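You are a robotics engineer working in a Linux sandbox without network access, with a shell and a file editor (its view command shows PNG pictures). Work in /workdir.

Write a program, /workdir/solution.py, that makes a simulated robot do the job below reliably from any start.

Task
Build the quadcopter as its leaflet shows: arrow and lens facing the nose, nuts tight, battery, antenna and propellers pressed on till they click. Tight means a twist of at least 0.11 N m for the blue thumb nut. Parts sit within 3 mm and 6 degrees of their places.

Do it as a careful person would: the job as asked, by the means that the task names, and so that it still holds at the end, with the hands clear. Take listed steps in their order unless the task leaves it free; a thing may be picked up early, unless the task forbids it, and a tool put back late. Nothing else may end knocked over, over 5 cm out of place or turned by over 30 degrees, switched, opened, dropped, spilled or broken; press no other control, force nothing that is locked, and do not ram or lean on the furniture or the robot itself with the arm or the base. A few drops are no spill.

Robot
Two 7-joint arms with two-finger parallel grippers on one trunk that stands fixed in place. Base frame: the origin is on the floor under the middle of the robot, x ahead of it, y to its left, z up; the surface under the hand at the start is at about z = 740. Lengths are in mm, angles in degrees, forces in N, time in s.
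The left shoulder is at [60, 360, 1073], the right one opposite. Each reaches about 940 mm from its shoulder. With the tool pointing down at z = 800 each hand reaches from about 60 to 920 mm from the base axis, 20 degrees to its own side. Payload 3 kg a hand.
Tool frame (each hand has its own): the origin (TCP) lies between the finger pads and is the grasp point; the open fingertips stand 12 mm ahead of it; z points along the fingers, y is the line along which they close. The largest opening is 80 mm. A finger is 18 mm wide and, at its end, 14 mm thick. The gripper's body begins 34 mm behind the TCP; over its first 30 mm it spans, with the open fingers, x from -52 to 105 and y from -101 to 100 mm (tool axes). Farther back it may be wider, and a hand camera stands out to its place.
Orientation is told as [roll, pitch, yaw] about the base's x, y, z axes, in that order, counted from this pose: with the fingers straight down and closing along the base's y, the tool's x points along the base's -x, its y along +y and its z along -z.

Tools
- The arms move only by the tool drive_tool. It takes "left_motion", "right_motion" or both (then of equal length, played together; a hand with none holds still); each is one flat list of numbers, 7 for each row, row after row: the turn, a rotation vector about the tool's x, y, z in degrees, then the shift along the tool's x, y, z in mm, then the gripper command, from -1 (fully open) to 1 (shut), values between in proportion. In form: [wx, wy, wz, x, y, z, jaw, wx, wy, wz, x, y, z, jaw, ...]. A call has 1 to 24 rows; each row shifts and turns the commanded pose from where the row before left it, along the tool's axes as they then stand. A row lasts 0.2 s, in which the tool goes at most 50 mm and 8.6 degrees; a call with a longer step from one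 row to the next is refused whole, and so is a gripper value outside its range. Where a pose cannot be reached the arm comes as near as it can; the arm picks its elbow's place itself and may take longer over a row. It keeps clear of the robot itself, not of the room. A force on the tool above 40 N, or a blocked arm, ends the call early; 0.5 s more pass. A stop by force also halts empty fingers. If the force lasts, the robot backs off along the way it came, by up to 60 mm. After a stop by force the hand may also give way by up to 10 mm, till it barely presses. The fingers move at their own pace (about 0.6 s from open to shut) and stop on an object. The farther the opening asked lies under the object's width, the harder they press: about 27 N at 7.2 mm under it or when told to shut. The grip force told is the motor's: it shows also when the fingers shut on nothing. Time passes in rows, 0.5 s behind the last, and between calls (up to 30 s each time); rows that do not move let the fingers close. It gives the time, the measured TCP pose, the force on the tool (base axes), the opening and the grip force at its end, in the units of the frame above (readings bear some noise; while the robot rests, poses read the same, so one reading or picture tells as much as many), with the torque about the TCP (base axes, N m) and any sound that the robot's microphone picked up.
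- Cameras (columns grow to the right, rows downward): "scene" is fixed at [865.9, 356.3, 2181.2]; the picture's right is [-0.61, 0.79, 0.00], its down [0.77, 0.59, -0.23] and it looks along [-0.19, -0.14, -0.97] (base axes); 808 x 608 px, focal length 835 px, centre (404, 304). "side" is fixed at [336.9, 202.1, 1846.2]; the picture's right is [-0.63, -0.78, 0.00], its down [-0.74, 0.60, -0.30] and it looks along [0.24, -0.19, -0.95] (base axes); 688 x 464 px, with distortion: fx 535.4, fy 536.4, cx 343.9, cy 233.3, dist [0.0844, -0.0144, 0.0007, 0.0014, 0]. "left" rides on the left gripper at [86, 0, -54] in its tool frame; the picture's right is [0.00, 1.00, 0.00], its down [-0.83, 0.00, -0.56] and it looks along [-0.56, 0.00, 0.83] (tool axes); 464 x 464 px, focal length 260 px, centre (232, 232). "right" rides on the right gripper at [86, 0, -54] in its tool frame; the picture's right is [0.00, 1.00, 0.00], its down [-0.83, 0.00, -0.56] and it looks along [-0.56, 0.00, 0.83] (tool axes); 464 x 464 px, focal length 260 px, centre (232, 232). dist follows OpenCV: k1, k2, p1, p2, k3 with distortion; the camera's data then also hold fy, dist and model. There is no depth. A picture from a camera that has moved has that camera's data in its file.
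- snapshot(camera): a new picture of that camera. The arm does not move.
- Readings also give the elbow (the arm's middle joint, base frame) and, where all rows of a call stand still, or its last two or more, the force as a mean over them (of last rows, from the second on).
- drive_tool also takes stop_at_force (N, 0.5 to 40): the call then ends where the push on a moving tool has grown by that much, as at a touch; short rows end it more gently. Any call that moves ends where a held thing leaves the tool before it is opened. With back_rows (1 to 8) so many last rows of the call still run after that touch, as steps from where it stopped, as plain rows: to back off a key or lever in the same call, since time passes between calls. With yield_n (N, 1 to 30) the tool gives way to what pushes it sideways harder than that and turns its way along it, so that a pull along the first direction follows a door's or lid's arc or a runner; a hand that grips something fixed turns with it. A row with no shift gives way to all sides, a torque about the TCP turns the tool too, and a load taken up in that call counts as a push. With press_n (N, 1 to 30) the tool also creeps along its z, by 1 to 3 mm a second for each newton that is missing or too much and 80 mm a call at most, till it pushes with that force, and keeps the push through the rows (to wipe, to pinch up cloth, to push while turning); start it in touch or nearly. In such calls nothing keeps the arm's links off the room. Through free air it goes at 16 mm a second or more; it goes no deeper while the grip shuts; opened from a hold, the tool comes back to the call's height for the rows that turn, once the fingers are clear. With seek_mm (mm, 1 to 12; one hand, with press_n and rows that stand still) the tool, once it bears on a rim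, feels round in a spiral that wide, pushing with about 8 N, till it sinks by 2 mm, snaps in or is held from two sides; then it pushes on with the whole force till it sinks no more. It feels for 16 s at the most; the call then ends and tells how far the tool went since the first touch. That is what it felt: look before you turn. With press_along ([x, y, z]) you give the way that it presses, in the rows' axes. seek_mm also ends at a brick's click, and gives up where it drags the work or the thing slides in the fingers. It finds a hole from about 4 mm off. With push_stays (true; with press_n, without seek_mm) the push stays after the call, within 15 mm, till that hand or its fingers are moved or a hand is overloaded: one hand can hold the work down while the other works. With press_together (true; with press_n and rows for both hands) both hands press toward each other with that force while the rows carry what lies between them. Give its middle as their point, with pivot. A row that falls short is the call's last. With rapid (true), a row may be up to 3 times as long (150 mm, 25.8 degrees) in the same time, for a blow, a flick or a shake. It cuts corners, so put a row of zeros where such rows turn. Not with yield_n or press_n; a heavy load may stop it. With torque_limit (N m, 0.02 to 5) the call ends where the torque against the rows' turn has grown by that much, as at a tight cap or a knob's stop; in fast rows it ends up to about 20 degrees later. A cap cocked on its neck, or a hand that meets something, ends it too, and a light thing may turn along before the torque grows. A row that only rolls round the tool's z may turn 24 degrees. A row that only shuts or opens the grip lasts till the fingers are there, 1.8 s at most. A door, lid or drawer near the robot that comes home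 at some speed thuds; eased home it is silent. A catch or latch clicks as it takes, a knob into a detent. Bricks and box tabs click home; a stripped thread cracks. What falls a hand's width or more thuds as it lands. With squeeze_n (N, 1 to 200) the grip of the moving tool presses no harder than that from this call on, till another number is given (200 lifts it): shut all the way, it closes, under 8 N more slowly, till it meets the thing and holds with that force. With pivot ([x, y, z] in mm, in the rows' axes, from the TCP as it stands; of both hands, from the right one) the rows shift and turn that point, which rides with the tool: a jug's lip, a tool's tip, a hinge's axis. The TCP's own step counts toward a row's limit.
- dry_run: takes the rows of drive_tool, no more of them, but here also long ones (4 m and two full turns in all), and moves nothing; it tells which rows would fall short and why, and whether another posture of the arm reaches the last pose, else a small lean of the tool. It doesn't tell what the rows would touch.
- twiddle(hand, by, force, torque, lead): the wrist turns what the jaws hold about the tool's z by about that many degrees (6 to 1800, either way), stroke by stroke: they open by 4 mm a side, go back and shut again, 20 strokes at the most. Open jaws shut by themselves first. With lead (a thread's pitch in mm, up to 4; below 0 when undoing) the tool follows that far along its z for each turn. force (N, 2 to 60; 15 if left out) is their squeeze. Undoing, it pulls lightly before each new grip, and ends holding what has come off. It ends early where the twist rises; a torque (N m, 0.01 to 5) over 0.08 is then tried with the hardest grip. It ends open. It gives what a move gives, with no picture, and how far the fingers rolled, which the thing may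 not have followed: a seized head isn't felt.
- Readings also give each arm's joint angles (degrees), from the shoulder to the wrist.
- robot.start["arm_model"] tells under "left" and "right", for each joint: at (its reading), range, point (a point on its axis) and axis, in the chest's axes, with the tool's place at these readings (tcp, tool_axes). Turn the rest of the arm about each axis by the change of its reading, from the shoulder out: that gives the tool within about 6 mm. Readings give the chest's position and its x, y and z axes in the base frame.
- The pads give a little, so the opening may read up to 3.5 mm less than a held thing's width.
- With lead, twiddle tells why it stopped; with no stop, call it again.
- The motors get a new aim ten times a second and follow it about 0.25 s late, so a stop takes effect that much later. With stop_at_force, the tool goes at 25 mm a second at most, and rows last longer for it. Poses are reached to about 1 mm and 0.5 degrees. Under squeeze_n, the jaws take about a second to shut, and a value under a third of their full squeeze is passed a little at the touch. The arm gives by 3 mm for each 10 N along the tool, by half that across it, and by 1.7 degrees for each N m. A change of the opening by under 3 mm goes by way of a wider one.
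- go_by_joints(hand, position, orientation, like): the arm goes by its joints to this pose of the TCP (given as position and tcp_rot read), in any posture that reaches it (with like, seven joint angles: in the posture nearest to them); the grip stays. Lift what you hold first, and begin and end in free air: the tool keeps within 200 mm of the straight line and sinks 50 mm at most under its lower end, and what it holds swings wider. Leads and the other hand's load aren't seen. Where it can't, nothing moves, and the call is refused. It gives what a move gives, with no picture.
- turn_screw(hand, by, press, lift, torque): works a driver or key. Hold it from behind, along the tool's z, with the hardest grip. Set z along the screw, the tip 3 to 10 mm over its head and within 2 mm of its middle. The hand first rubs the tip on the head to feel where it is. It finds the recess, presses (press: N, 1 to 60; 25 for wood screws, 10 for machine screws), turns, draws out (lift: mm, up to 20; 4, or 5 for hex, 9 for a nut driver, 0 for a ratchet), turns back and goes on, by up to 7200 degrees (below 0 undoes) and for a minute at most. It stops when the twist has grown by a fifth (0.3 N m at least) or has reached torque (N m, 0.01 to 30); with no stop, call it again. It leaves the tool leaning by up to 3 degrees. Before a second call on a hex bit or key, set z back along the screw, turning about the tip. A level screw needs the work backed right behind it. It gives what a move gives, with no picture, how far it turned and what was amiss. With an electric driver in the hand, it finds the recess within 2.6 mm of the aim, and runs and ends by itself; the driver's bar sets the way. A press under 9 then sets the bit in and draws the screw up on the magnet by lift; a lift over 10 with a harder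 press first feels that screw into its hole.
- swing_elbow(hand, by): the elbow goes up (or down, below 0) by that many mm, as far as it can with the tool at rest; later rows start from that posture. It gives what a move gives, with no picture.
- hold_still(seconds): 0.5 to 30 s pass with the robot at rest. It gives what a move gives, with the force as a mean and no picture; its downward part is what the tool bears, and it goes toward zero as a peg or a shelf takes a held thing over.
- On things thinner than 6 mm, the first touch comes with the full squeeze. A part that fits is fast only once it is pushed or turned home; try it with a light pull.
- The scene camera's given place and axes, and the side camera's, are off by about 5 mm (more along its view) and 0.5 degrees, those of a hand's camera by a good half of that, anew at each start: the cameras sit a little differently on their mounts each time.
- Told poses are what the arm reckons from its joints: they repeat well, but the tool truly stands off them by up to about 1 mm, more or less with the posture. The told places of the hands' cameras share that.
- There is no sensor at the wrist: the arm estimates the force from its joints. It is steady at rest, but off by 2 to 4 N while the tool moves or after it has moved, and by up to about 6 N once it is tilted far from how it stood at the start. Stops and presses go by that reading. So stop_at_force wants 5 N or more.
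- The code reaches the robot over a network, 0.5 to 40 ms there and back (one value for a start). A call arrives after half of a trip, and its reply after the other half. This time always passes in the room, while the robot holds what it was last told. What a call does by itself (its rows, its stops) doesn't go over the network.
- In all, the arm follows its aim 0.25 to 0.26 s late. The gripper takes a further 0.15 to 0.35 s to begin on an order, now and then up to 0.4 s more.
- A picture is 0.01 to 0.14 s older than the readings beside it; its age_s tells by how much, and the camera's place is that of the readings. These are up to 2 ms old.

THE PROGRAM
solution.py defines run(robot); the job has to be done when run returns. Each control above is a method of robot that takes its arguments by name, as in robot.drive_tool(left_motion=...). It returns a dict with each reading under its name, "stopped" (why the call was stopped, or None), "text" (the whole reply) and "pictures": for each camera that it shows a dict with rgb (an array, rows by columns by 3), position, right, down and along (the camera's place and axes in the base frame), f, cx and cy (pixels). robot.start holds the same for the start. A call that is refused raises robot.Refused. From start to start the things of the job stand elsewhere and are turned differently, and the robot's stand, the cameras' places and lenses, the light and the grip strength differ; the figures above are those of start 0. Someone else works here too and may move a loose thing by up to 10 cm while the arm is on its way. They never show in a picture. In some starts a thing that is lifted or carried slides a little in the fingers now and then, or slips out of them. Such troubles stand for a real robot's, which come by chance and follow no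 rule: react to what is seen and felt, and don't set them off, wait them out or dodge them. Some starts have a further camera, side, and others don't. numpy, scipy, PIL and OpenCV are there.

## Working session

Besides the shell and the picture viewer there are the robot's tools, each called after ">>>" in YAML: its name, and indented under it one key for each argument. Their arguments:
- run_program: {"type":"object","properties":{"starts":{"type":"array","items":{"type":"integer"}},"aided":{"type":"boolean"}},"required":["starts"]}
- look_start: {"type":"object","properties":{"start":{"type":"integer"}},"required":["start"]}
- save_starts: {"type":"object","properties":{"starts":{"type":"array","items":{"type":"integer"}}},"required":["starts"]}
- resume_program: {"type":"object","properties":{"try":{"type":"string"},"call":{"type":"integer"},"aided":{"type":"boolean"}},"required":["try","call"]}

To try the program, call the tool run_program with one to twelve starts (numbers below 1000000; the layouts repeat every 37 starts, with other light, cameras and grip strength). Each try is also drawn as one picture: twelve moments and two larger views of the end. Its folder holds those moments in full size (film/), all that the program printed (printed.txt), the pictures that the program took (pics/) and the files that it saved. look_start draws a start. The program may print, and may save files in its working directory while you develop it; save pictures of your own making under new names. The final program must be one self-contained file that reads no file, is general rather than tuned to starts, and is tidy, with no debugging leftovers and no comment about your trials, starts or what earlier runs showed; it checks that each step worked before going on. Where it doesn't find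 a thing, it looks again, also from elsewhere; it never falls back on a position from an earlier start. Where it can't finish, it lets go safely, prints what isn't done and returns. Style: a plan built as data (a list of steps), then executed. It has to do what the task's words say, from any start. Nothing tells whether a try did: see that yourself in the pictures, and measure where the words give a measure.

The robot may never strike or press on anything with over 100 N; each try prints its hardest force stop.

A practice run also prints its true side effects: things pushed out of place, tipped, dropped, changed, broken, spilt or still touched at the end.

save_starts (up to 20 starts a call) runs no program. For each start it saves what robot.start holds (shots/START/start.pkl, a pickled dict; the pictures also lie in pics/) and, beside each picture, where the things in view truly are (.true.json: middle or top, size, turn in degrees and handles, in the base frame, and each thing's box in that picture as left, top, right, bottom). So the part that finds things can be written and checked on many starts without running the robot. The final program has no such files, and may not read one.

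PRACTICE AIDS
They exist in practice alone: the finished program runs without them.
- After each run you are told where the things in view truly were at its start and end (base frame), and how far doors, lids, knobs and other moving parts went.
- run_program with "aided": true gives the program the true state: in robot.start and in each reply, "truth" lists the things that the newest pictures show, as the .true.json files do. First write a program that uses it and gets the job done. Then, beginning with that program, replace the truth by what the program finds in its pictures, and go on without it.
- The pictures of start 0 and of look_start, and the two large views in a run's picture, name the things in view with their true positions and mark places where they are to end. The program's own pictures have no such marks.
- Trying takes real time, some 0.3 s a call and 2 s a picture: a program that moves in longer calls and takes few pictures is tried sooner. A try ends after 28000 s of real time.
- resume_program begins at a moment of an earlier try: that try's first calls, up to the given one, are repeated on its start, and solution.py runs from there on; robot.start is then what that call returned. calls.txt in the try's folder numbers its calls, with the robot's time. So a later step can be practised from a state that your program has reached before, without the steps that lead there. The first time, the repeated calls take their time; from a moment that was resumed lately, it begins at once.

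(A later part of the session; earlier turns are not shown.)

```bash
cd /workdir && cat src/i_job.py
```

```text
# ---------------------------------------------------------------- the job

PITCH, RUN_DOWN = 0.8, 2070


def snapped(hand):
    return any(word in sound for sound in hand.heard for word in ('snap', 'click'))


def sits(part, support, least=0.4):
    """Whether a part of the drone is seen at its seat."""
    return len(support) > 10 and support.mean() > least and np.linalg.norm(part.misfit[:3]) < 2.5


class Job(Handler):
    def choose_site(self, frame):
        """A pose for the frame, in easy reach of both hands, with as few parts as can be in the drone's way."""
        places = grid(np.arange(340.0, 620, 10), np.arange(-180.0, 181, 10)).reshape(-1, 3)[:, :2]
        outline, feet = DRONE.top[::60, :2], DRONE.top[np.abs(DRONE.top[:, :2]).max(1) < 95][::40, :2]
        fixed = self.bench.furniture.distances()
        tall = Relief(self.bench.furniture.heights > 35).distances().at(places)
        loose = [(part, Relief().add(apply(part.T, part.kind.top)).distances()) for part in self.bench.loose if part is not frame]
        options = []
        for yaw in range(0, 180, 10):
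            cost = (np.linalg.norm((places - (440, 0)) * (1, 1.3), axis=1) / 120 + np.maximum(230 - tall, 0) / 5
                    + np.maximum(32 - fixed.at(places[:, None] + turned(feet, yaw)).min(1), 0))
            for part, distance in loose:
                gap = distance.at(places[:, None] + turned(outline, yaw)).min(1)
                if part.kind.name == 'antenna':
                    gap = np.minimum(gap, distance.at(places) - 115)
                cost += (gap < 30) * (2 if part.kind.name == 'antenna' else 1) + np.maximum(55 - gap, 0) / 100
            options += [(cost.min(), flat(*places[cost.argmin()], TABLE, yaw + turn)) for turn in (0, 180)]
        best = min(cost for cost, _ in options)
        return [T for cost, T in sorted(options, key=lambda option: option[0]) if cost < best + 0.4]

    def make_room(self, part, T):
        """Moves loose parts out of the way of a part that is to go to pose T."""
        needed = Relief().add(apply(T, part.kind.top)).grown(26)
        for other in list(self.bench.loose):
            close = other.kind.name == 'antenna' and np.linalg.norm((other.T - self.site)[:2, 3]) < 140
            if other is not part and (close or needed.at(apply(other.T, other.kind.top)).any()):
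                self.shift(other)

    def fetch(self, part, goals=None):
        """Takes the part properly, so that it can be put at one of the goals; gives the hand and that goal's index."""
        room = self.bench.room(part)
        for _ in range(3):
            best = None
            for grasp in self.grasps(part, part.T, goals or [part.T], room)[:12]:
                for index, goal in enumerate(goals or [part.T]):
                    G = goal @ grasp.on_part
                    if grasp.hand.reaches(G):
                        cost = grasp.cost + 10 * room.depth([G], grasp.width + 9)[0] + np.interp(abs(grasp.hand.spin(G)), (0, 150, 170), (0, 1.5, 5))
                        cost += min(room.depth([G], grasp.width + 9, wide=True)[0], 40) / 20
                        if best is None or cost < best[0]:
                            best = cost, grasp, index
            note('fetch', part.kind.name, part.T[:2, 3], best and (best[0], best[1].cost, best[1].hand.name))
            if best and best[0] < 22:
                self.take(part, best[1])
                return best[1].hand, best[2]
            self.shift(part, goals)
        raise Setback(f'no good grasp for the {part.kind.name}')

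    def lay_out(self, step):
        """Moves the frame to where both hands can work all round it."""
        frame = self.loose_part(KINDS[step.kind], np.eye(4))
        sites = self.choose_site(frame)
        ways = [(grasp.cost + np.abs(yaw_of(inv(frame.T) @ T)) / 180 + rank / 10, grasp, T)
                for grasp in self.grasps(frame, frame.T)[:30] for rank, T in enumerate(sites)
                if grasp.hand.reaches(T @ inv(grasp.swing) @ grasp.on_part)]
        if not ways:
            raise Setback('the frame is out of reach')
        _, grasp, self.site = min(ways, key=lambda way: way[0])
        note('site', offset_of(self.site), grasp.hand.name, offset_of(grasp.on_part @ DOWN), grasp.cost)
        self.make_room(frame, self.site)
        self.take(frame, grasp)
        self.set_down(grasp.hand, self.site)
        self.site = frame.T
        self.bench.loose.remove(frame)
        self.bench.built[step.name] = frame

    # ---- watching the drone

    def sight_drone(self, views):
        """Refines the poses of the drone's parts from the views; gives the supports of their edges, or None if it has moved."""
        parts = list(self.bench.built.values())
        before = [part.T for part in parts]
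        supports = fit_together(parts, views)
        note('drone', offset_of(inv(before[0]) @ parts[0].T), np.concatenate(supports).mean(), np.array([s.mean() if len(s) else -1 for s in supports]))
        if np.concatenate([[0], *supports]).mean() > 0.45:
            self.site = parts[0].T
            return dict(zip(self.bench.built, supports))
        for part, T in zip(parts, before):
            part.T = T
        return None

    def view_drone(self, hand, base, place):
        """Looks at the drone with the tool at a place on one of its parts, and follows it where it has moved."""
        for _ in range(3):
            if np.abs(offset_of(inv(base.T @ place) @ hand.tcp)).max() > 3:
                self.travel(hand, base.T @ place, 40)
            view = self.look(hand)
            supports = self.sight_drone([view])
            if supports:
                return view, supports
            drone = self.bench.drone()
            if self.seek(hand, drone):
                self.bench.move_drone(drone.T)
        raise Setback('the drone is not to be found')

    # ---- putting parts on

    def line_up(self, hand, goal):
        """Brings the held part to the goal from above, making up for the arm's own small miss."""
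        aim = wanted = goal @ inv(hand.in_hand)
        for attempt in range(5):
            hand.go(raised(aim, 5), aim, step=3)
            miss = apply(inv(goal) @ hand.tcp @ hand.in_hand, hand.held.kind.holes) - hand.held.kind.holes
            note('line', offset_of(inv(goal) @ hand.tcp @ hand.in_hand))
            if np.linalg.norm(miss[:, :2], axis=1).max() < 0.3 + 0.05 * attempt:
                break
            aim = aim @ pose(*np.split(offset_of(inv(hand.tcp) @ wanted) * (1 if attempt == 0 else 0.7), 2))

    def lower(self, hand, goal):
        """Lowers the held part to a little beyond the goal, or till it bears."""
        start, total = hand.aim, (hand.tcp @ hand.in_hand - goal)[2, 3] + 2
        depths = np.r_[np.arange(1, min(7, total)), np.arange(7, total - 8, 3), np.arange(max(total - 8, 7), total), total]
        hand.drive([raised(start, -depth) for depth in (*depths, total)], stop_at_force=9)
        note('lower', offset_of(inv(goal) @ hand.tcp @ hand.in_hand), hand.force, bool(hand.reply['stopped']), hand.heard)

    def insert(self, step, short):
        """Fetches the step's part and lowers it till it is at most `short` over its seat; gives the hand and the seat."""
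        kind, base = KINDS[step.kind], self.bench.built[step.base]
        part = self.loose_part(kind, base.T @ step.seat)
        if part.kind is not kind:
            self.stand_up(self.fetch(part)[0])
        self.make_room(part, base.T @ step.seat)
        hand, index = self.fetch(part, [base.T @ step.seat @ twin for twin in kind.twins])
        seat = step.seat @ kind.twins[index]
        for aside in ((0, 0), (0, 0), (0.8, 0), (-0.8, 0), (0, 0.8), (0, -0.8)):
            first, _ = self.view_drone(hand, base, raised(seat, kind.entry + 38) @ inv(hand.in_hand))
            hand.go(raised(base.T @ seat, kind.entry + 5) @ inv(hand.in_hand), step=8)
            if not self.sight_drone([first, self.look(hand)]):
                continue
            goal, hand.heard = base.T @ seat, []
            self.line_up(hand, goal @ pose((*aside, kind.entry + 2.5)))
            for _ in range(3):
                self.lower(hand, goal)
                if not short < (hand.tcp @ hand.in_hand - goal)[2, 3] < kind.entry - 1:
                    break
            self.look(hand)
            if (part.T - goal)[2, 3] < short:
                return hand, seat
            hand.go(raised(hand.aim, (goal - part.T)[2, 3] + kind.entry + 8), step=5)
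        part.failed.append(inv(hand.in_hand))
        raise Setback(f'the {step.name} does not go on')

    def leave(self, hand, step, seat):
        """Lets go of the part at its seat, and checks that it sits there."""
        part, base = self.let_go(hand), self.bench.built[step.base]
        part.T, part.base, part.seat = base.T @ seat, base, seat
        self.bench.loose.remove(part)
        self.bench.built[step.name] = part
        for turn in (0, -60 * np.sign(hand.spin(hand.aim))):
            support = self.view_drone(hand, base, inv(base.T) @ hand.aim @ flat(0, 0, 0, -turn))[1][step.name]
            note('RESULT', step.name, part.misfit, support.mean(), len(support))
            if sits(part, support):
                return
        self.bench.loose.append(self.bench.built.pop(step.name))
        raise Setback(f'the {step.name} does not sit right')

    def lay(self, step):
        hand, seat = self.insert(step, 2)
        self.leave(hand, step, seat)

    def click(self, step):
        hand, seat = self.insert(step, 3.5)
        for _ in range(5):
            if not snapped(hand):
                hand.go(raised(hand.aim, -1.2), step=1)
                note('press', offset_of(inv(self.bench.built[step.base].T @ seat) @ hand.tcp @ hand.in_hand), hand.force, hand.heard)
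        if not snapped(hand):
            hand.go(raised(hand.aim, hand.held.kind.entry + 12), step=4)
            raise Setback(f'the {step.name} does not click')
        self.leave(hand, step, seat)

    def screw(self, step):
        """Runs a nut down to just over its seat; drawn tight alone, it would tip the canopy."""
        hand, seat = self.insert(step, 6)
        left = RUN_DOWN
        while True:
            stroke = min(left, hand.spin(hand.aim) + 140)
            hand.roll(stroke)
            left -= stroke
            if left < 1:
                break
            hand.set_jaws(27)
            hand.roll(hand.spin(hand.aim) - 140)
            hand.go(hand.aim @ pose((0, 0, stroke * PITCH / 360)), still=0)
            hand.set_jaws(0)
        hand.in_hand = inv(hand.tcp) @ self.bench.built[step.base].T @ seat
        self.leave(hand, step, seat)

    def wring(self, hand, nut):
        """Gives a nut one stroke with the hardest grip; tells how far it went before the fingers slipped on it.

        The fingers bear down on it, which keeps the drone from turning along; they slide down the nut once they slip."""
        hand.opening, yaw = 27, hand.bearing(nut.T[:3, 3]) - 45 * hand.side + 130
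        self.view_drone(hand, nut, inv(nut.T) @ tool(*nut.T[:2, 3], nut.T[2, 3] + 55, yaw))
        grip = tool(*nut.T[:2, 3], nut.T[2, 3] + 20.3, yaw)
        hand.go(raised(grip, 8), step=12, still=0)
        hand.go(grip, step=3)
        hand.go(shifted(grip, (grip - hand.tcp)[:3, 3]))
        hand.set_jaws(0)
        hand.go(raised(hand.aim, -2.5))
        gripped, height, angle = hand.width > 15, hand.tcp[2, 3], 0
        note('loaded', nut.misfit, offset_of(inv(nut.T) @ hand.tcp @ DOWN), hand.force, hand.width, hand.reply[hand.name + '_gripper_force'])
        while gripped and angle < 240:
            hand.roll(60, step=10)
            note('turned', angle, height - hand.tcp[2, 3] - (angle + 60) * PITCH / 360, hand.force, hand.heard)
            if height - hand.tcp[2, 3] > (angle + 60) * PITCH / 360 + 0.5:
                break
            angle += 60
        hand.set_jaws(27)
        hand.go(raised(hand.aim, 37), step=12)
        if not gripped:
            raise Setback('the fingers missed the nut')
        return angle

    def tighten(self, step):
        """Turns a nut on till the hardest grip slips on it at once, which takes about 0.15 N m."""
        nut = self.bench.built[step.name]
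        hand = min(self.hands, key=lambda hand: np.linalg.norm((hand.tcp - nut.T)[:2, 3]))
        if not any(self.wring(hand, nut) == 0 and nut.misfit[2] < 0.8 for _ in range(6)):
            raise Setback(f'the {step.name} does not come tight')

    def inspect(self, step):
        """Looks at the whole drone from two sides."""
        frame, hand = self.bench.built['frame'], min(self.hands, key=lambda hand: np.linalg.norm((hand.tcp - self.site)[:2, 3]))
        views = [self.view_drone(hand, frame, inv(frame.T) @ self.lookout(hand, frame.T[:3, 3], 150, turn))[0] for turn in (0, 90 * hand.side)]
        supports = self.sight_drone(views) or {}
        amiss = [name for name, part in self.bench.built.items()
                 if part.base and len(supports.get(name, ())) > 30 and not sits(part, supports[name], 0.2)]
        if amiss:
            raise Setback('not at its place: ' + ', '.join(amiss))

    # ---- running the plan

    def attempt(self, action, *arguments):
        """Runs an action with free hands, again after each setback; tells whether it worked."""
        for _ in range(7):
            try:
                self.free_hands()
                action(*arguments)
                return True
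            except (Setback, self.hands[0].robot.Refused) as setback:
                print('Setback:', setback)
                note('SETBACK', setback)
        return False

    def withdraw(self):
        for hand in self.hands:
            self.park(hand)

    def execute(self, plan):
        """Runs the steps in their order; gives those that are not done."""
        left = list(plan)
        while left and self.attempt(getattr(self, left[0].action), left[0]):
            left.pop(0)
        self.attempt(self.withdraw)
        return left


def run(robot):
    left = Job(robot).execute(PLAN)
    print('Not done: ' + ', '.join(f'{step.action} {step.name}' for step in left) if left else 'The quadcopter is built.')
```

```bash
cd /workdir && cat exp/dev.py exp/e3.py tmp/rep.py tmp/t27.py tmp/t18.py build.py; cat exp/cfg.json; sed -n 1,60p src/d_search.py
```

```text
import pickle, os, json, time, traceback
np.set_printoptions(suppress=True,precision=2,linewidth=220)
CFG=json.load(open('/workdir/exp/cfg.json'))
LOG={'calls':0,'t':0,'f':None}
def note(*a):
    def f(x):
        if isinstance(x,(float,np.floating)): return f'{x:.2f}'
        if isinstance(x,tuple): return '('+' '.join(map(f,x))+')'
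        return ' '.join(str(x).split())
    if LOG['f'] is None: LOG['f']=open('log.txt','a')
    print(f"[{LOG['calls']} {LOG['t']:.0f}s]",*map(f,a),file=LOG['f'],flush=True)
def sounds(hand):
    return [l for l in hand.reply['text'].split('\n') if not l.startswith(('left','right','chest','time','stopped'))]
class Counted:
    def __init__(s,robot,start): s.r=robot; s.start=start; s.Refused=robot.Refused
    def __getattr__(s,n):
        def call(**k):
            if LOG['calls']>CFG.get('cap',1050): raise RuntimeError('CAP')
            r=getattr(s.r,n)(**k); LOG['calls']+=1; LOG['t']=r.get('time',LOG['t']); return r
        return call
def save(job,name):
    b=job.bench
    st=dict(calls=LOG['calls'],furn=b.furniture.heights,loose=[(p.kind.name+'*'*(p.kind is not p.kind.upright),p.T) for p in b.loose],built=[(n,p.kind.name,p.T) for n,p in b.built.items()],site=job.site,
      hands=[dict(tcp=h.tcp,aim=h.aim,opening=h.opening,width=h.width,force=h.force,reply={k:v for k,v in h.reply.items() if k!='pictures'},in_hand=h.in_hand,grip_width=h.grip_width,outline=h.held and {k:v for k,v in h.grip_outline.__dict__.items() if k!='view'},held=b.loose.index(h.held) if h.held else None,cam=(h.camera.nominal,h.camera.error,h.camera.gains)) for h in job.hands],start=job.hands[0].robot.start)
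    st['start']={k:({c:{kk:vv for kk,vv in p.items() if kk!='rgb'} for c,p in v.items()} if k=='pictures' else v) for k,v in st['start'].items()}
    pickle.dump(st,open(f'state_{LOG["calls"]}.pkl','wb')); note('SAVED',name)
def load(robot,path):
    st=pickle.load(open(path,'rb')); LOG['calls']=st['calls']
    job=Job(Counted(robot,st['start'])); b=job.bench
    b.furniture=Relief(st['furn']); b.loose=[Part(KINDS[k[:-1]].toppled[0] if '*' in k else KINDS[k],T) for k,T in st['loose']]; b.built={n:Part(KINDS[k],pose(T[:3,3],rotvec(T))) for n,k,T in st['built']}; job.site=st['site']
    for s in PLAN:
        if s.base and s.name in b.built:
            p=b.built[s.name]; p.base=b.built[s.base]; p.seat=min((s.seat@t for t in p.kind.twins),key=lambda S:abs(yaw_of(inv(p.base.T@S)@p.T)))
    job.surveys=1
    for h,d in zip(job.hands,st['hands']):
        h.camera.nominal,h.camera.error,h.camera.gains=d.pop('cam'); i=d.pop('held'); o=d.pop('outline',None); h.grip_outline=Outline.__new__(Outline); h.grip_outline.__dict__.update(o or {}); h.__dict__.update(d); h.held=None if i is None else b.loose[i]
    return job
_look=Hand.look
def _rec(self):
    v=_look(self)
    pickle.dump(dict(call=LOG['calls'],h=self.name,img=v.image.astype(np.uint8),f=v.focal,c=v.centre,tcp=v.tcp,w=self.width,cam=(self.camera.nominal,self.camera.error,self.camera.gains),
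        held=self.held and (self.held.kind.name,self.in_hand)),open('views.pkl','ab'))
    return v
Hand.look=_rec
def brief(hand):
    return ' | '.join(l for l in hand.reply['text'].split('\n') if not l.startswith(('left_','right_','chest','time')))
def tru(robot,cam,*names):
    r=robot.snapshot(camera=cam); t=r.get('truth') or []
    t=t['things'] if isinstance(t,dict) else t
    return [(x['name'],x.get('centre'),x.get('yaw')) for x in t if any(n in x['name'] for n in names)]
def allowed(hand):
    return [l for l in hand.reply['text'].split('\n') if 'allow' in l]


T0=time.time()
class DevJob(Job):
    def attempt(self,action,*a):
        note('STEP',*([a[0].action,a[0].name] if a else ['withdraw']),f'(cpu {time.process_time():.0f} wall {time.time()-T0:.0f})')
        ok=Job.attempt(self,action,*a)
        if a and a[0].action=='explore': note([(p.kind.name,p.T[:2,3].round()) for p in self.bench.loose],[offset_of(h.camera.error) for h in self.hands])
        save(self,a[0].name if a else 'end'); return ok
def run(robot):
    cfg=json.load(open('/workdir/exp/cfg.json'))
    if 'state' in cfg: job=load(robot,'/workdir/runs/'+cfg['state']); job.__class__=DevJob
    else: job=DevJob(Counted(robot,robot.start))
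    try:
        plan=PLAN[cfg.get('first',0):cfg.get('last',99)+1]
        if cfg.get('nopark'):
            for s in plan: job.attempt(getattr(job,s.action),s)
        else:
            left=job.execute(plan); print('LEFT' if left else 'DONE',[s.name for s in left][:1]); note('LEFT' if left else 'DONE',[s.name for s in left][:1])
    except Exception: note(traceback.format_exc()); print(traceback.format_exc()[-400:]); save(job,'error')
import sys,glob,re
for d in sorted(glob.glob(f'/workdir/runs/{sys.argv[1]}_start*'),key=lambda d:int(d.split('start')[1])):
    if len(sys.argv)>2 and d.split('start')[1] not in sys.argv[2:]: continue
    print('==',d.split('/')[-1]); step=''; low=0; L=open(d+'/log.txt').read().splitlines()
    for l in L:
        w=l.split('] ',1)[1] if '] ' in l else l
        if w.startswith('STEP'): step=w[5:]; low=0
        if w.startswith('lower'): low+=1
        if w.startswith(('SETBACK','SLID','DONE','LEFT','Traceback')) or (w.startswith('lower') and low>1): print('  ',l.split(']')[0]+']',step,'|',w[-230:] if w.startswith('Trace') else w[:150])
exec(open('/workdir/tmp/lib.py').read())
import types
for f in sorted(glob.glob('/workdir/runs/029_start*/state_*.pkl')):
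    st=pickle.load(open(f,'rb'))
    for name,d in zip(('left','right'),st['hands']):
        if d['tcp'][2,3]>900: continue
        h=Hand(types.SimpleNamespace(start=st['start']),name); m=st['start']['arm_model'][name]
        q=np.array(d['reply'][name+'_joint angles']); T=np.eye(4); P=[]; A=[]
        for k in range(7):
            p,a=np.array(m['point'][k]),np.array(m['axis'][k]); P.append(apply(T,p)); A.append(T[:3,:3]@a)
            T=T@pose(p)@pose(rot=a*(q[k]-m['at'][k]))@pose(-p)
        c=np.array(st['start']['chest position']); W=P[5]+c
        keep=FOREARM_POINTS; FOREARM_POINTS=np.array([[0,0,0],[393,0,0],[0,1,0.]]); o=h.forearm(d['tcp'][None])[0]; FOREARM_POINTS=keep
        print(f.split('/')[-2][4:],name,'lean',round(tilt_of(d['tcp']@DOWN)),'W',W.round(),'err',(o[0]-W).round(),'E err',(o[1]-d['reply'][name+'_elbow']).round(),'q5',q[4],'axis6',A[5].round(2),'left',(o[2]-o[0]).round(2))
exec(open('tmp/lib.py').read())
import sys,types,os
START=pickle.load(open('tmp/worlds/1.pkl','rb'))[2]
def world(s):
    if os.path.exists(f'tmp/worlds/{s}.pkl'): F,L,_=pickle.load(open(f'tmp/worlds/{s}.pkl','rb'))
    else: F,L=pickle.load(open(f'tmp/world{s}.pkl','rb')); L=[(k,False,T) for k,T in L]
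    job=Job(types.SimpleNamespace(start=START)); job.bench.furniture=Relief(F); job.bench.loose=[Part(KINDS[k].toppled[0] if t else KINDS[k],T) for k,t,T in L]
    return job
class Dry(Job):
    "plays the plan without a robot"
    def take(s,part,g):
        h=g.hand; G=part.T@g.on_part; part.T=part.T@g.swing; h.held,h.in_hand,h.grip_width=part,inv(G)@part.T,g.width; h.tcp=G
        h.grip_outline=types.SimpleNamespace(refer_to=lambda T:0)
        d=s.bench.room(part).depth([G,backed(G,40),backed(G,100)],g.opening).max()
        if g.cost>12.5 or d>0: print('    take',part.kind.name,part.T[:2,3].round(),h.name,'cost %.1f depth %.1f stretch %d'%(g.cost,d,h.stretch(G)),'lean %d skew %d open %d'%(tilt_of(G@DOWN),yaw_of(g.swing),g.opening),g.swing[:2,3].round(),round(h.spin(G)))
    def set_down(s,h,T):
        G=T@inv(h.in_hand); d=s.bench.room(h.held).depth([G],h.grip_width+9).max(); s.moves+=1
        if d>0 or not h.reaches(G) or tilt_of(G@DOWN)>40: print('    down',h.held.kind.name,T[:2,3].round(),'depth %.1f'%d,h.reaches(G),'lean %d'%tilt_of(G@DOWN),G[:3,2])
        h.held.T=T; h.held=None
    def put(s,step):
        kind, base = KINDS[step.kind], s.bench.built[step.base]; part=s.loose_part(kind, base.T @ step.seat)
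        if part.kind is not kind: s.stand_up(s.fetch(part)[0])
        s.make_room(part, base.T @ step.seat); h,i=s.fetch(part,[base.T @ step.seat @ t for t in kind.twins])
        part.T=base.T@step.seat@kind.twins[i]; d=s.bench.room(part).depth([part.T@inv(h.in_hand)],h.grip_width+9).max()
        if d>0.5: print('    put',step.name,'depth %.1f'%d)
        h.held=None; s.bench.loose.remove(part); s.bench.built[step.name]=part
for s in sys.argv[1:]:
    job=world(s); job.__class__=Dry; job.moves=0; t=time.time(); print(s,len(job.bench.loose))
    for step in PLAN:
        try:
            if step.action=='lay_out': job.lay_out(step)
            elif step.base: job.put(step)
        except Setback as e: print('    SETBACK',step.name,e); break
    print('    site',job.site[:2,3],'moves',job.moves,'cpu %.0f'%(time.time()-t),flush=True)
"""build.py [extra files...]: concatenates src/*.py (+ extras) into solution.py"""
import glob,sys
files=sorted(glob.glob('/workdir/src/*.py'))+sys.argv[1:]
open('/workdir/solution.py','w').write(''.join(open(f).read() for f in files))
print('built',len(files),'files')
{}


# ---------------------------------------------------------------- searching the table by colour

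TINTS = {  # as a camera without colour cast sees them: colour, spread by shade, spread by glare, noise
    'blue mat': (MAT, 0.18, 3, 2.6), 'green mat': ((102, 130, 122), 0.18, 3, 2.6),
    'dark': ((62, 64, 68), 0.3, 22, 5), 'white': ((195, 200, 206), 0.2, 10, 7),
    'red': ((185, 58, 52), 0.2, 25, 9), 'orange': ((211, 120, 61), 0.15, 18, 9), 'yellow': ((190, 165, 80), 0.2, 15, 10),
    'green': ((62, 118, 88), 0.15, 18, 7), 'mint': ((132, 172, 143), 0.15, 12, 6), 'blue': ((62, 105, 175), 0.22, 18, 12),
    'blue in glare': ((130, 190, 245), 0.12, 12, 9)}
TINT_OF = {BLACK: 'dark', CARBON: 'dark', CELL: 'dark', SILVER: 'white', WHITE: 'white', RED: 'red', ORANGE: 'orange',
           YELLOW: 'yellow', GOLD: 'yellow', GREEN: 'green', MINT: 'mint', BLUE: 'blue'}


def grid(xs, ys, z=0.0):
    return np.stack(np.broadcast_arrays(xs[:, None], ys[None, :], z), -1)


def balance(views):
    """Sets the gains of the views' camera so that the mat before the robot has its own colour."""
    points = grid(np.arange(330.0, 650, 8), np.arange(-250.0, 250, 8), TABLE).reshape(-1, 3)
    colours = np.vstack([view.colours(view.project(points))[view.clear(points) > 0.5] for view in views])
    views[0].camera.gains = np.array(MAT) / np.median(colours, 0)


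def tints(view):
    """For each tint, how likely each pixel of the view has it; 'ground' is either mat."""
    if view.tints is None:
        image = view.smooth * view.camera.gains + 1
        chroma = np.log(image[..., ::2] / image[..., 1:2])
        level = image[..., 1]
        ground = sum(np.linalg.norm(chroma - np.log(np.array(c[::2]) / c[1]), axis=2) < 0.045
                     for c, *_ in (TINTS['blue mat'], TINTS['green mat'])) * (level > 45) * view.mask
        usual = np.median(level[ground > 0]) if ground.sum() > 500 else MAT[1]
        ground = (ground * (np.abs(np.log(level / usual)) < 0.45)).astype(np.float32)
        local = (cv2.blur(level * ground, (91, 91)) + 0.03 * usual) / (cv2.blur(ground, (91, 91)) + 0.03)
        image *= (MAT[1] / local)[..., None]
        likely = {}
        for name, (colour, shade, glare, noise) in TINTS.items():
            root = np.linalg.inv(np.linalg.cholesky(np.outer(colour, colour) * shade ** 2 + glare ** 2 + noise ** 2 * np.eye(3)))
            likely[name] = np.exp(-0.5 * (((image - colour) @ root.T) ** 2).sum(2)) * np.linalg.det(root)
        total = sum(likely.values()) + 2e-6
        likely['ground'] = likely.pop('blue mat') + likely.pop('green mat')
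        likely['blue'] += likely.pop('blue in glare')
        view.tints = {name: (value / total).astype(np.float32) for name, value in likely.items()}
    return view.tints


def from_above(shape, cell, margin=0.0):
    """A grid over the shape, with the height of its top (nan beside it) and the solid that is there."""
    xs, ys = (np.arange(np.floor((shape.low[k] - margin) / cell), (shape.high[k] + margin) / cell + 1) * cell for k in (0, 1))
    points, eye = grid(xs, ys), np.array([0, 0, 1e5])
    rays = unit(points.reshape(-1, 3) - eye)
    depth, which, _ = map(np.concatenate, zip(*[shape.cast(eye, some) for some in np.array_split(rays, len(rays) // 4000 + 1)]))
    points[..., 2] = np.where(which >= 0, eye[2] + depth * rays[:, 2], np.nan).reshape(points.shape[:2])
    return points, which.reshape(points.shape[:2])


def pattern(shape):
    """What a shape looks like from above: for each tint some points of its top, and a ring of ground round it."""
```

```bash
cd /workdir && sed -n 60,200p src/d_search.py; cat src/c_vision.py
```

```text
    """What a shape looks like from above: for each tint some points of its top, and a ring of ground round it."""
    points, which = from_above(shape, 1.0, 10)
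    names = np.array([TINT_OF.get(tuple(colour), '') for colour in shape.colours] + [''])[which]
    outside = cv2.distanceTransform((which < 0).astype(np.uint8), cv2.DIST_L2, 5)
    groups = {name: points[cv2.distanceTransform((names == name).astype(np.uint8), cv2.DIST_L2, 5) > 1.9]
              for name in sorted(set(TINT_OF.values()))}
    groups['ground'] = np.nan_to_num(points[np.abs(outside - 6) < 0.6])
    random = np.random.default_rng(0)
    return {name: random.permutation(group)[:int(2 * len(group) ** 0.45)] for name, group in groups.items() if len(group) > 8}


class Mosaic:
    """The tints of several views laid over a patch of the table, at any height."""
    CELL, RIM = 2.5, 64

    def __init__(self, views, low, high):
        self.views, self.layers = views, {}
        self.xs, self.ys = (np.arange(low[k] - self.RIM * self.CELL, high[k] + self.RIM * self.CELL, self.CELL) for k in (0, 1))

    def layer(self, name, z):
        level = 6 * round(z / 6)
        if level not in self.layers:
            points = grid(self.xs, self.ys, TABLE + level)
            sums, weight = dict.fromkeys(tints(self.views[0]), 0.003), 0.01
            for view in self.views:
                pixels = view.project(points).astype(np.float32)
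                share = cv2.remap(view.mask, pixels, None, cv2.INTER_LINEAR)
                share *= 1e11 / ((points - view.eye) ** 2).sum(2) ** 2
                weight = weight + share
                for tint, likely in tints(view).items():
                    sums[tint] = sums[tint] + share * cv2.remap(likely, pixels, None, cv2.INTER_LINEAR)
            self.layers[level] = {tint: total / weight for tint, total in sums.items()}
        return self.layers[level][name]

    def candidates(self, groups, period, count):
        """The poses on the table at which a pattern agrees best with the tints, and how well, from 0 to 1."""
        span = max(np.linalg.norm(points[:, :2], axis=1).max() for points in groups.values())
        yaws = np.linspace(0, period, int(np.radians(period) * max(span / 5, 4)) + 1, endpoint=False)
        rim, size = self.RIM, (len(self.xs) - 2 * self.RIM, len(self.ys) - 2 * self.RIM)
        best, best_yaw = np.full(size, -9, np.float32), np.zeros(size)
        weights = np.array([len(points) for points in groups.values()]) ** 0.5
        ring = (self.layer('ground', 0) + 1 - self.layer(max(groups.keys() - {'ground'}, key=lambda n: len(groups[n])), 6)) / 2
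        for yaw in yaws:
            score = np.zeros(size, np.float32)
            for weight, (name, points) in zip(weights / weights.sum(), groups.items()):
                total = np.zeros(size, np.float32)
                for (i, j), z in zip(np.rint(turned(points[:, :2], yaw) / self.CELL).astype(int) + rim, points[:, 2]):
                    total += (ring if name == 'ground' else self.layer(name, z))[i:i + size[0], j:j + size[1]]
                score += np.float32(weight) * np.log(total / len(points) + 0.03)
            best_yaw[score > best] = yaw
            best = np.maximum(best, score)
        peaks = np.argwhere(best >= cv2.dilate(best, np.ones((7, 7), np.uint8)))
        peaks = peaks[np.argsort(-best[tuple(peaks.T)])[:count]]
        return [(flat(self.xs[i + rim], self.ys[j + rim], TABLE, best_yaw[i, j]), float(np.exp(best[i, j]))) for i, j in peaks]


# ---------------------------------------------------------------- how high things stand on the table

def stereo(a, b):
    """Points on all but the bare mats, from two views of which b lies to the right of a."""
    across = unit(b.eye - a.eye)
    along = unit(a.T[:3, 2] - across * (a.T[:3, 2] @ across))
    pixels = grid(np.arange(float(a.size[1])), np.arange(-96.0, a.size[0]))[..., 1::-1]
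    rays = np.dstack([(pixels - a.centre) / a.focal, np.ones(pixels.shape[:2])]) @ np.array([across, np.cross(along, across), along])
    images = [sample(view.image, view.project(view.eye + 100 * rays)) for view in (a, b)]
    matcher = cv2.StereoSGBM_create(16, 80, 5, P1=300, P2=2400, disp12MaxDiff=1, uniquenessRatio=8, speckleWindowSize=40,
                                    speckleRange=1, mode=cv2.STEREO_SGBM_MODE_HH)
    shift = matcher.compute(*[np.clip(image * 110 / image.mean(), 0, 255).astype(np.uint8) for image in images]) / 16
    grey = cv2.GaussianBlur(images[0].mean(2), (0, 0), 1)
    sure = (shift > 16) & (cv2.blur(np.abs(np.gradient(grey, axis=1)), (3, 3)) > 0.012 * grey.mean())
    points = a.eye + rays[sure] * (a.focal[0] * np.linalg.norm(b.eye - a.eye) / shift[sure])[:, None]
    return points[(a.clear(points) * b.clear(points) > 0.5) & (sample(tints(a)['ground'], a.project(points)) < 0.5)]


class Relief:
    """A map of heights over the table."""
    CELL, LOW, SIZE = 2.5, np.array([100.0, -850.0]), (440, 680)
    WAYS_OUT = np.c_[np.vstack([circle(r, n=8) for r in (3, 6, 10, 16, 28)]), np.zeros(40)]

    def __init__(self, heights=None):
        self.heights = np.zeros(self.SIZE, np.float32) if heights is None else heights.astype(np.float32)

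    def cells(self, points):
        return tuple(np.clip(np.rint((points[..., :2] - self.LOW) / self.CELL).astype(int), 0, np.array(self.SIZE) - 1).T)

    def add(self, points):
        np.maximum.at(self.heights, self.cells(points), points[:, 2] - TABLE)
        return self

    def grown(self, by):
        return Relief(cv2.dilate(self.heights, disc(by)))

    def distances(self):
        """How far each cell is from the nearest that is not bare."""
        return Relief(cv2.distanceTransform((self.heights == 0).astype(np.uint8), cv2.DIST_L2, 5) * self.CELL)

    def at(self, points):
        return self.heights[self.cells(points)].T

    def depth(self, points):
        """How far each point would have to go, up or sideways, to come clear."""
        depth = np.maximum(self.at(points) + TABLE - points[..., 2], 0)
        aside = points[depth > 0][:, None] + self.WAYS_OUT
        ways = np.linalg.norm(self.WAYS_OUT, axis=1) + np.maximum(self.at(aside) + TABLE - aside[..., 2], 0)
        depth[depth > 0] = np.minimum(depth[depth > 0], ways.min(1))
        return depth


def disc(radius):
    return cv2.getStructuringElement(cv2.MORPH_ELLIPSE, (2 * int(round(radius / Relief.CELL)) + 1,) * 2)


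def furniture(pairs, parts):
    """The relief of all that stands on the table but the parts, whose relief is given."""
    views = [view for pair in pairs for view in pair]
    points = np.vstack([stereo(*pair) for pair in pairs])
    near_parts = parts.grown(14)
    points = points[(points[:, 2] > TABLE + 14) & ((near_parts.at(points) == 0) | (points[:, 2] > TABLE + near_parts.at(points) + 25))]
    bare = [cv2.erode(tints(view)['ground'], np.ones((5, 5), np.uint8)) * view.mask for view in views]
    points = points[sum(sample(image, view.project(points)) for image, view in zip(bare, views)) < 0.9]
    tall = Relief().add(points[cKDTree(points).query(points, 12)[0][:, -1] < 9]).heights
    tall = cv2.morphologyEx(tall, cv2.MORPH_CLOSE, disc(14))
    floor = grid(*[Relief.LOW[k] + Relief.CELL * np.arange(Relief.SIZE[k]) for k in (0, 1)], TABLE)
    free = sum(sample(tints(view)['ground'] * view.mask, view.project(floor)) for view in views) > 0.9
    covered = cv2.morphologyEx((~free & (parts.grown(5).heights == 0)).astype(np.uint8), cv2.MORPH_OPEN, disc(12))
    count, blobs = cv2.connectedComponents((tall > 0).astype(np.uint8))
    based = np.bincount(blobs.ravel(), cv2.dilate(covered, disc(30)).ravel(), count) > 0.3 * np.bincount(blobs.ravel())
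    heights = np.maximum(tall * based[blobs], 20 * covered)
    tents = cv2.morphologyEx(cv2.morphologyEx(covered, cv2.MORPH_CLOSE, disc(18)), cv2.MORPH_OPEN, np.ones((52, 52), np.uint8))
    slope = np.zeros(Relief.SIZE[1])
    for row in np.flatnonzero(floor[:, 0, 0] > 450):
        slope = np.minimum(slope + 1.8 * Relief.CELL, 290) * tents[row]
        heights[row] = np.maximum(heights[row], slope)
    heights[np.flatnonzero(cv2.erode(1 - covered, disc(12)).sum(1) > 60)[-1] + 7:] = 320
    return Relief(heights)


# ---------------------------------------------------------------- pictures and the fitting of shapes to them

def told_pose(picture):
    T = np.eye(4)
    T[:3] = np.array([picture[k] for k in ('right', 'down', 'along', 'position')], float).T
    return pose(T[:3, 3], rotvec(T))


class Camera:
    """A hand's camera: its nominal pose on the tool, the error of that, and the gains that undo its colour cast."""

    def __init__(self, nominal):
        self.nominal, self.error, self.gains = nominal, np.eye(4), np.ones(3)


class View:
    """A picture taken with the tool at tcp; `hidden` lists the (shape, pose) of what hides things in it."""

    def __init__(self, picture, camera, tcp, hidden=()):
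        self.camera, self.tcp, self.hidden = camera, tcp, list(hidden)
        self.focal = np.array([picture['f'], picture.get('fy', picture['f'])], float)
        self.centre = np.array([picture['cx'], picture['cy']], float) - 0.5
        self.image = np.asarray(picture['rgb'], np.float32)
        self.smooth = cv2.GaussianBlur(self.image, (0, 0), 0.6)
        self.size = np.array(self.image.shape[1::-1])
        self.tints = None

    def mask(self):
        """1 where the picture is not hidden by the hand or what it holds."""
        mask = np.ones(self.size[::-1], np.uint8)
        for shape, T in self.hidden:
            for corners in shape.corners:
                outline = np.clip(self.project(apply(T, corners)), -2000, 2000).round().astype(np.int32)
                cv2.fillConvexPoly(mask, cv2.convexHull(outline), 0)
        return cv2.erode(mask, np.ones((13, 13), np.uint8), borderValue=0).astype(np.float32)

    def clear(self, points):
        return sample(self.mask, self.project(points))

    @property
    def T(self):
        return self.tcp @ self.camera.nominal @ self.camera.error

    @property
    def eye(self):
        return self.T[:3, 3]

    def project(self, points):
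        local = (points - self.eye) @ self.T[:3, :3]
        return local[..., :2] / np.maximum(local[..., 2:], 1e-3) * self.focal + self.centre

    def rays(self, pixels):
        xy = (np.asarray(pixels, float) - self.centre) / self.focal
        return unit(np.concatenate([xy, np.ones_like(xy[..., :1])], -1) @ self.T[:3, :3].T)

    def at_height(self, pixels, z):
        rays = self.rays(pixels)
        return self.eye + rays * (z - self.eye[2]) / np.minimum(rays[..., 2:], -1e-3)

    def contains(self, pixels, margin=2):
        return ((pixels > margin) & (pixels < self.size - 1 - margin)).all(-1)

    def pixel_size(self, point):
        return max((point - self.eye) @ self.T[:3, 2], 20.0) / self.focal[0]

    def colours(self, pixels):
        return sample(self.smooth, pixels)


def sample(image, pixels):
    """The image's values at fractional pixels, in an array of any shape."""
    maps = np.clip(pixels, -1e4, 1e4).astype(np.float32).reshape(-1, 2)
    count = len(maps)
    maps = np.vstack([maps, np.zeros((1024 - count % 1024, 2), np.float32)]).reshape(-1, 1024, 2)
    values = cv2.remap(image, maps, None, cv2.INTER_LINEAR, borderMode=cv2.BORDER_REPLICATE)
    return values.reshape(-1, *image.shape[2:])[:count].reshape(pixels.shape[:-1] + image.shape[2:])


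def trace(things, eye, rays):
    """For the thing that each ray meets first: its distance, its colour without and with glare, and its index."""
    depth = np.full(len(rays), np.inf)
    colour = np.tile(np.array(MAT, float), (len(rays), 2, 1))
    owner = np.full(len(rays), -1)
    for index, (shape, T) in enumerate(things):
        d, which, normal = shape.cast(apply(inv(T), eye), rays @ T[:3, :3])
        hit = d < depth
        depth[hit], owner[hit] = d[hit], index
        own, up = shape.colours[which[hit]], (normal[hit] @ T[2, :3])[:, None]
        colour[hit, 0] = own * (0.66 + 0.34 * up)
        colour[hit, 1] = colour[hit, 0] + (up > 0.9) * np.minimum(own.max(1, keepdims=True), 100)
    return depth, colour, owner


class Outline:
    """The edge points of a shape at pose T that a view shows, and the colour step expected across each."""

    def __init__(self, shape, T, view, around=(), limit=700):
        self.view = view
        to_eye = unit(apply(inv(T), view.eye) - shape.points)
        left, right = (shape.left * to_eye).sum(1) > 0, (shape.right * to_eye).sum(1) > 0
        crease = (shape.left * shape.right).sum(1) < 0.5
        seen = shape.lengths * np.linalg.norm(np.cross(to_eye, shape.tangents), axis=1)
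        seen *= ((left != right) | (left & crease)) & view.contains(view.project(apply(T, shape.points)), 4)
        spacing = max(seen.sum() / (2 * limit), 1.5 * view.pixel_size(T[:3, 3]))
        chosen = np.flatnonzero(np.diff(np.floor(np.r_[0, np.cumsum(seen)] / spacing)))
        offset = apply(T, shape.points[chosen]) - view.eye
        rays, distance = unit(offset), np.linalg.norm(offset, axis=1)
        side = unit(np.cross(rays, shape.tangents[chosen] @ T[:3, :3].T)) * 0.9 / view.focal[0]
        things = [(shape, T), *around, *view.hidden]
        depth, colour, owner = (a.reshape(3, len(rays), *a.shape[1:]) for a in
                                trace(things, view.eye, unit(np.vstack([rays + side, rays - side, rays]))))
        step = (colour[0] - colour[1]) / (colour[:2].mean((0, 3))[..., None] + 25)
        covered = (depth[2] < distance - 0.4) | ((owner[:2] > 0) & (depth[:2] < distance - 2)).any(0)
        keep = ~covered & (np.linalg.norm(step[:, 0], axis=1) > 0.2)
        self.chosen, self.step = chosen[keep], unit(step[keep])
        self.points = shape.points[self.chosen]
        self.sides = side[keep] @ T[:3, :3]
        self.tangents = shape.tangents[self.chosen]

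    def project(self, T):
        """Pixels of the points at pose T, and the unit normals of their edges in the picture."""
        pixels, ahead, aside = (self.view.project(apply(T, self.points + d))
                                for d in (0, 0.1 * self.tangents, 20 * self.sides))
        normals = unit(ahead - pixels)[:, ::-1] * (1, -1)
        return pixels, normals * np.sign(((aside - pixels) * normals).sum(1))[:, None]

    def match(self, T, reach):
        """Seeks each edge within `reach` pixels across it: gives the pixels found, the normals and weights."""
        pixels, normals = self.project(T)
        offsets = np.arange(-reach - 1.5, reach + 1.6, 0.5)
        line = pixels[:, None] + offsets[None, :, None] * normals[:, None]
        along = (normals[:, ::-1] * (1, -1))[:, None] * 0.8
        colours = sum(self.view.colours(line + k * along) for k in (-1, 0, 1)) / 3
        slope = ((colours[:, 2:] - colours[:, :-2]) @ self.step.transpose(0, 2, 1)).max(2)
        before, here, after = slope[:, :-2], slope[:, 1:-1], slope[:, 2:]
        strength = here / (colours[:, 2:-2].mean(2) + 25)
        rating = np.sqrt(np.clip(strength, 0, 0.4)) * np.exp(-0.5 * (offsets[2:-2] / reach) ** 2)
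        best = np.arange(len(pixels)), (rating * (here >= before) * (here > after)).argmax(1)
        before, here, after, strength = before[best], here[best], after[best], strength[best]
        peak = (here >= before) & (here > after)
        shift = offsets[2:-2][best[1]] + 0.25 * peak * (before - after) / np.minimum(before - 2 * here + after, -1e-6)
        return pixels + shift[:, None] * normals, normals, peak * np.clip((strength - 0.04) / 0.12, 0, 1)

    def equations(self, T, found, tolerance):
        """Weighted misses of the matched edges in pixels, and their slopes for steps of the shape and of the camera."""
        pixels, normals, weights = found
        camera = inv(self.view.T) @ T
        local = apply(camera, self.points)
        miss = ((pixels - self.view.project(apply(T, self.points))) * normals).sum(1)
        slope = normals * self.view.focal / local[:, 2:]
        slope = np.c_[slope, -(slope * local[:, :2]).sum(1) / local[:, 2]]
        own = slope @ camera[:3, :3]
        slopes = np.c_[own, np.radians(np.cross(self.points, own)), -slope, -np.radians(np.cross(local, slope))]
        weights = np.sqrt(weights * min(1 / 8, 80 / max(len(miss), 1))) / (1 + (miss / tolerance) ** 2) / 0.45
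        return miss * weights, slopes * weights[:, None]

    def support(self, T):
        """For each edge point, how well the picture shows an edge right there, from 0 to 1."""
        pixels, _, weights = self.match(T, 2)
        return weights * np.exp(-0.5 * (np.linalg.norm(pixels - self.project(T)[0], axis=1) / 0.9) ** 4)

    def learn(self, T):
        """Keeps only the edges that the view shows, and moves their points to where it shows them."""
        keep = self.support(T) > 0.5
        distances = np.linalg.norm(apply(T, self.points) - self.view.eye, axis=1, keepdims=True)
        self.points = apply(inv(T), self.view.eye + self.view.rays(self.match(T, 2)[0]) * distances)[keep]
        self.step, self.sides, self.tangents = self.step[keep], self.sides[keep], self.tangents[keep]
        return self

    def refer_to(self, T):
        """Goes over to the axes of pose T."""
        self.points, self.sides, self.tangents = apply(inv(T), self.points), self.sides @ T[:3, :3], self.tangents @ T[:3, :3]

    def in_view(self, view):
        other = copy.copy(self)
        other.view = view
        return other


def levelled(T):
    return flat(*T[:2, 3], TABLE, yaw_of(T))


def offset_of(T):
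    return np.r_[T[:3, 3], rotvec(T)]


def align(outlines, T, prior, slack, reach):
    """Moves pose T so that the outlines come to lie on the edges that are found within reach of them."""
    stiffness = 1 / np.array(slack, float)
    matches = [outline.match(T, reach) for outline in outlines]
    for tolerance in (reach, reach / 2, reach / 2):
        misses, slopes = zip(*[outline.equations(T, found, tolerance) for outline, found in zip(outlines, matches)])
        A = np.vstack([np.vstack(slopes)[:, :6], np.diag(stiffness)])
        b = np.concatenate([*misses, -offset_of(inv(prior) @ T) * stiffness])
        step = np.linalg.solve(A.T @ A, A.T @ b)
        T = T @ pose(step[:3], step[3:])
    return T


def fit(shape, T, views, slack, around=(), reaches=(6, 4, 2.5, 1.5), limit=700, prior=None):
    """The pose at which the shape's edges lie on those in the views, and the share of its edges that is found.

    `slack` tells how far it may be from the prior pose, along and about its own axes."""
    prior = T if prior is None else prior
    drawn = None
    for reach in reaches:
        if drawn is None or np.abs(offset_of(inv(drawn) @ T)).max() > 1.5:
            drawn, outlines = T, [Outline(shape, T, view, around, limit) for view in views]
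            outlines = [outline for outline in outlines if len(outline.points) > 5]
        if not outlines:
            return T, 0.0
        T = align(outlines, T, prior, slack, reach)
    return T, float(np.concatenate([outline.support(T) for outline in outlines]).mean())


def calibrate(shape, T, views, around=()):
    """Fits the pose of a shape that lies on the table together with the error of the camera's mount."""
    stiffness = 1 / np.array([50, 50, 0.02, 0.15, 0.15, 50, 3.5, 3.5, 3.5, 0.4, 0.4, 0.4])
    camera, prior = views[0].camera, levelled(T)
    seen = [fit(shape, T, [view], (5, 5, 3, 0.5, 0.5, 5), around, (12, 9, 6, 4, 2.5, 1.5)) for view in views]
    best = max(score for _, score in seen)
    outlines = [(Outline(shape, own, view, around), own) for (own, score), view in zip(seen, views) if score > 0.7 * best]
    matches = [outline.match(own, 1.5) for outline, own in outlines]
    for tolerance in (20, 10, 5, 2, 1, 0.7, 0.7):
        misses, slopes = zip(*[o.equations(T, found, tolerance) for (o, _), found in zip(outlines, matches)])
        A = np.vstack([*slopes, np.diag(stiffness)])
        b = np.concatenate([*misses, -np.r_[offset_of(inv(prior) @ T), offset_of(camera.error)] * stiffness])
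        step = np.linalg.solve(A.T @ A, A.T @ b)
        T, camera.error = T @ pose(step[:3], step[3:6]), camera.error @ pose(step[6:9], step[9:])
    return T, float(np.concatenate([outline.support(T) for outline, _ in outlines]).mean())
```

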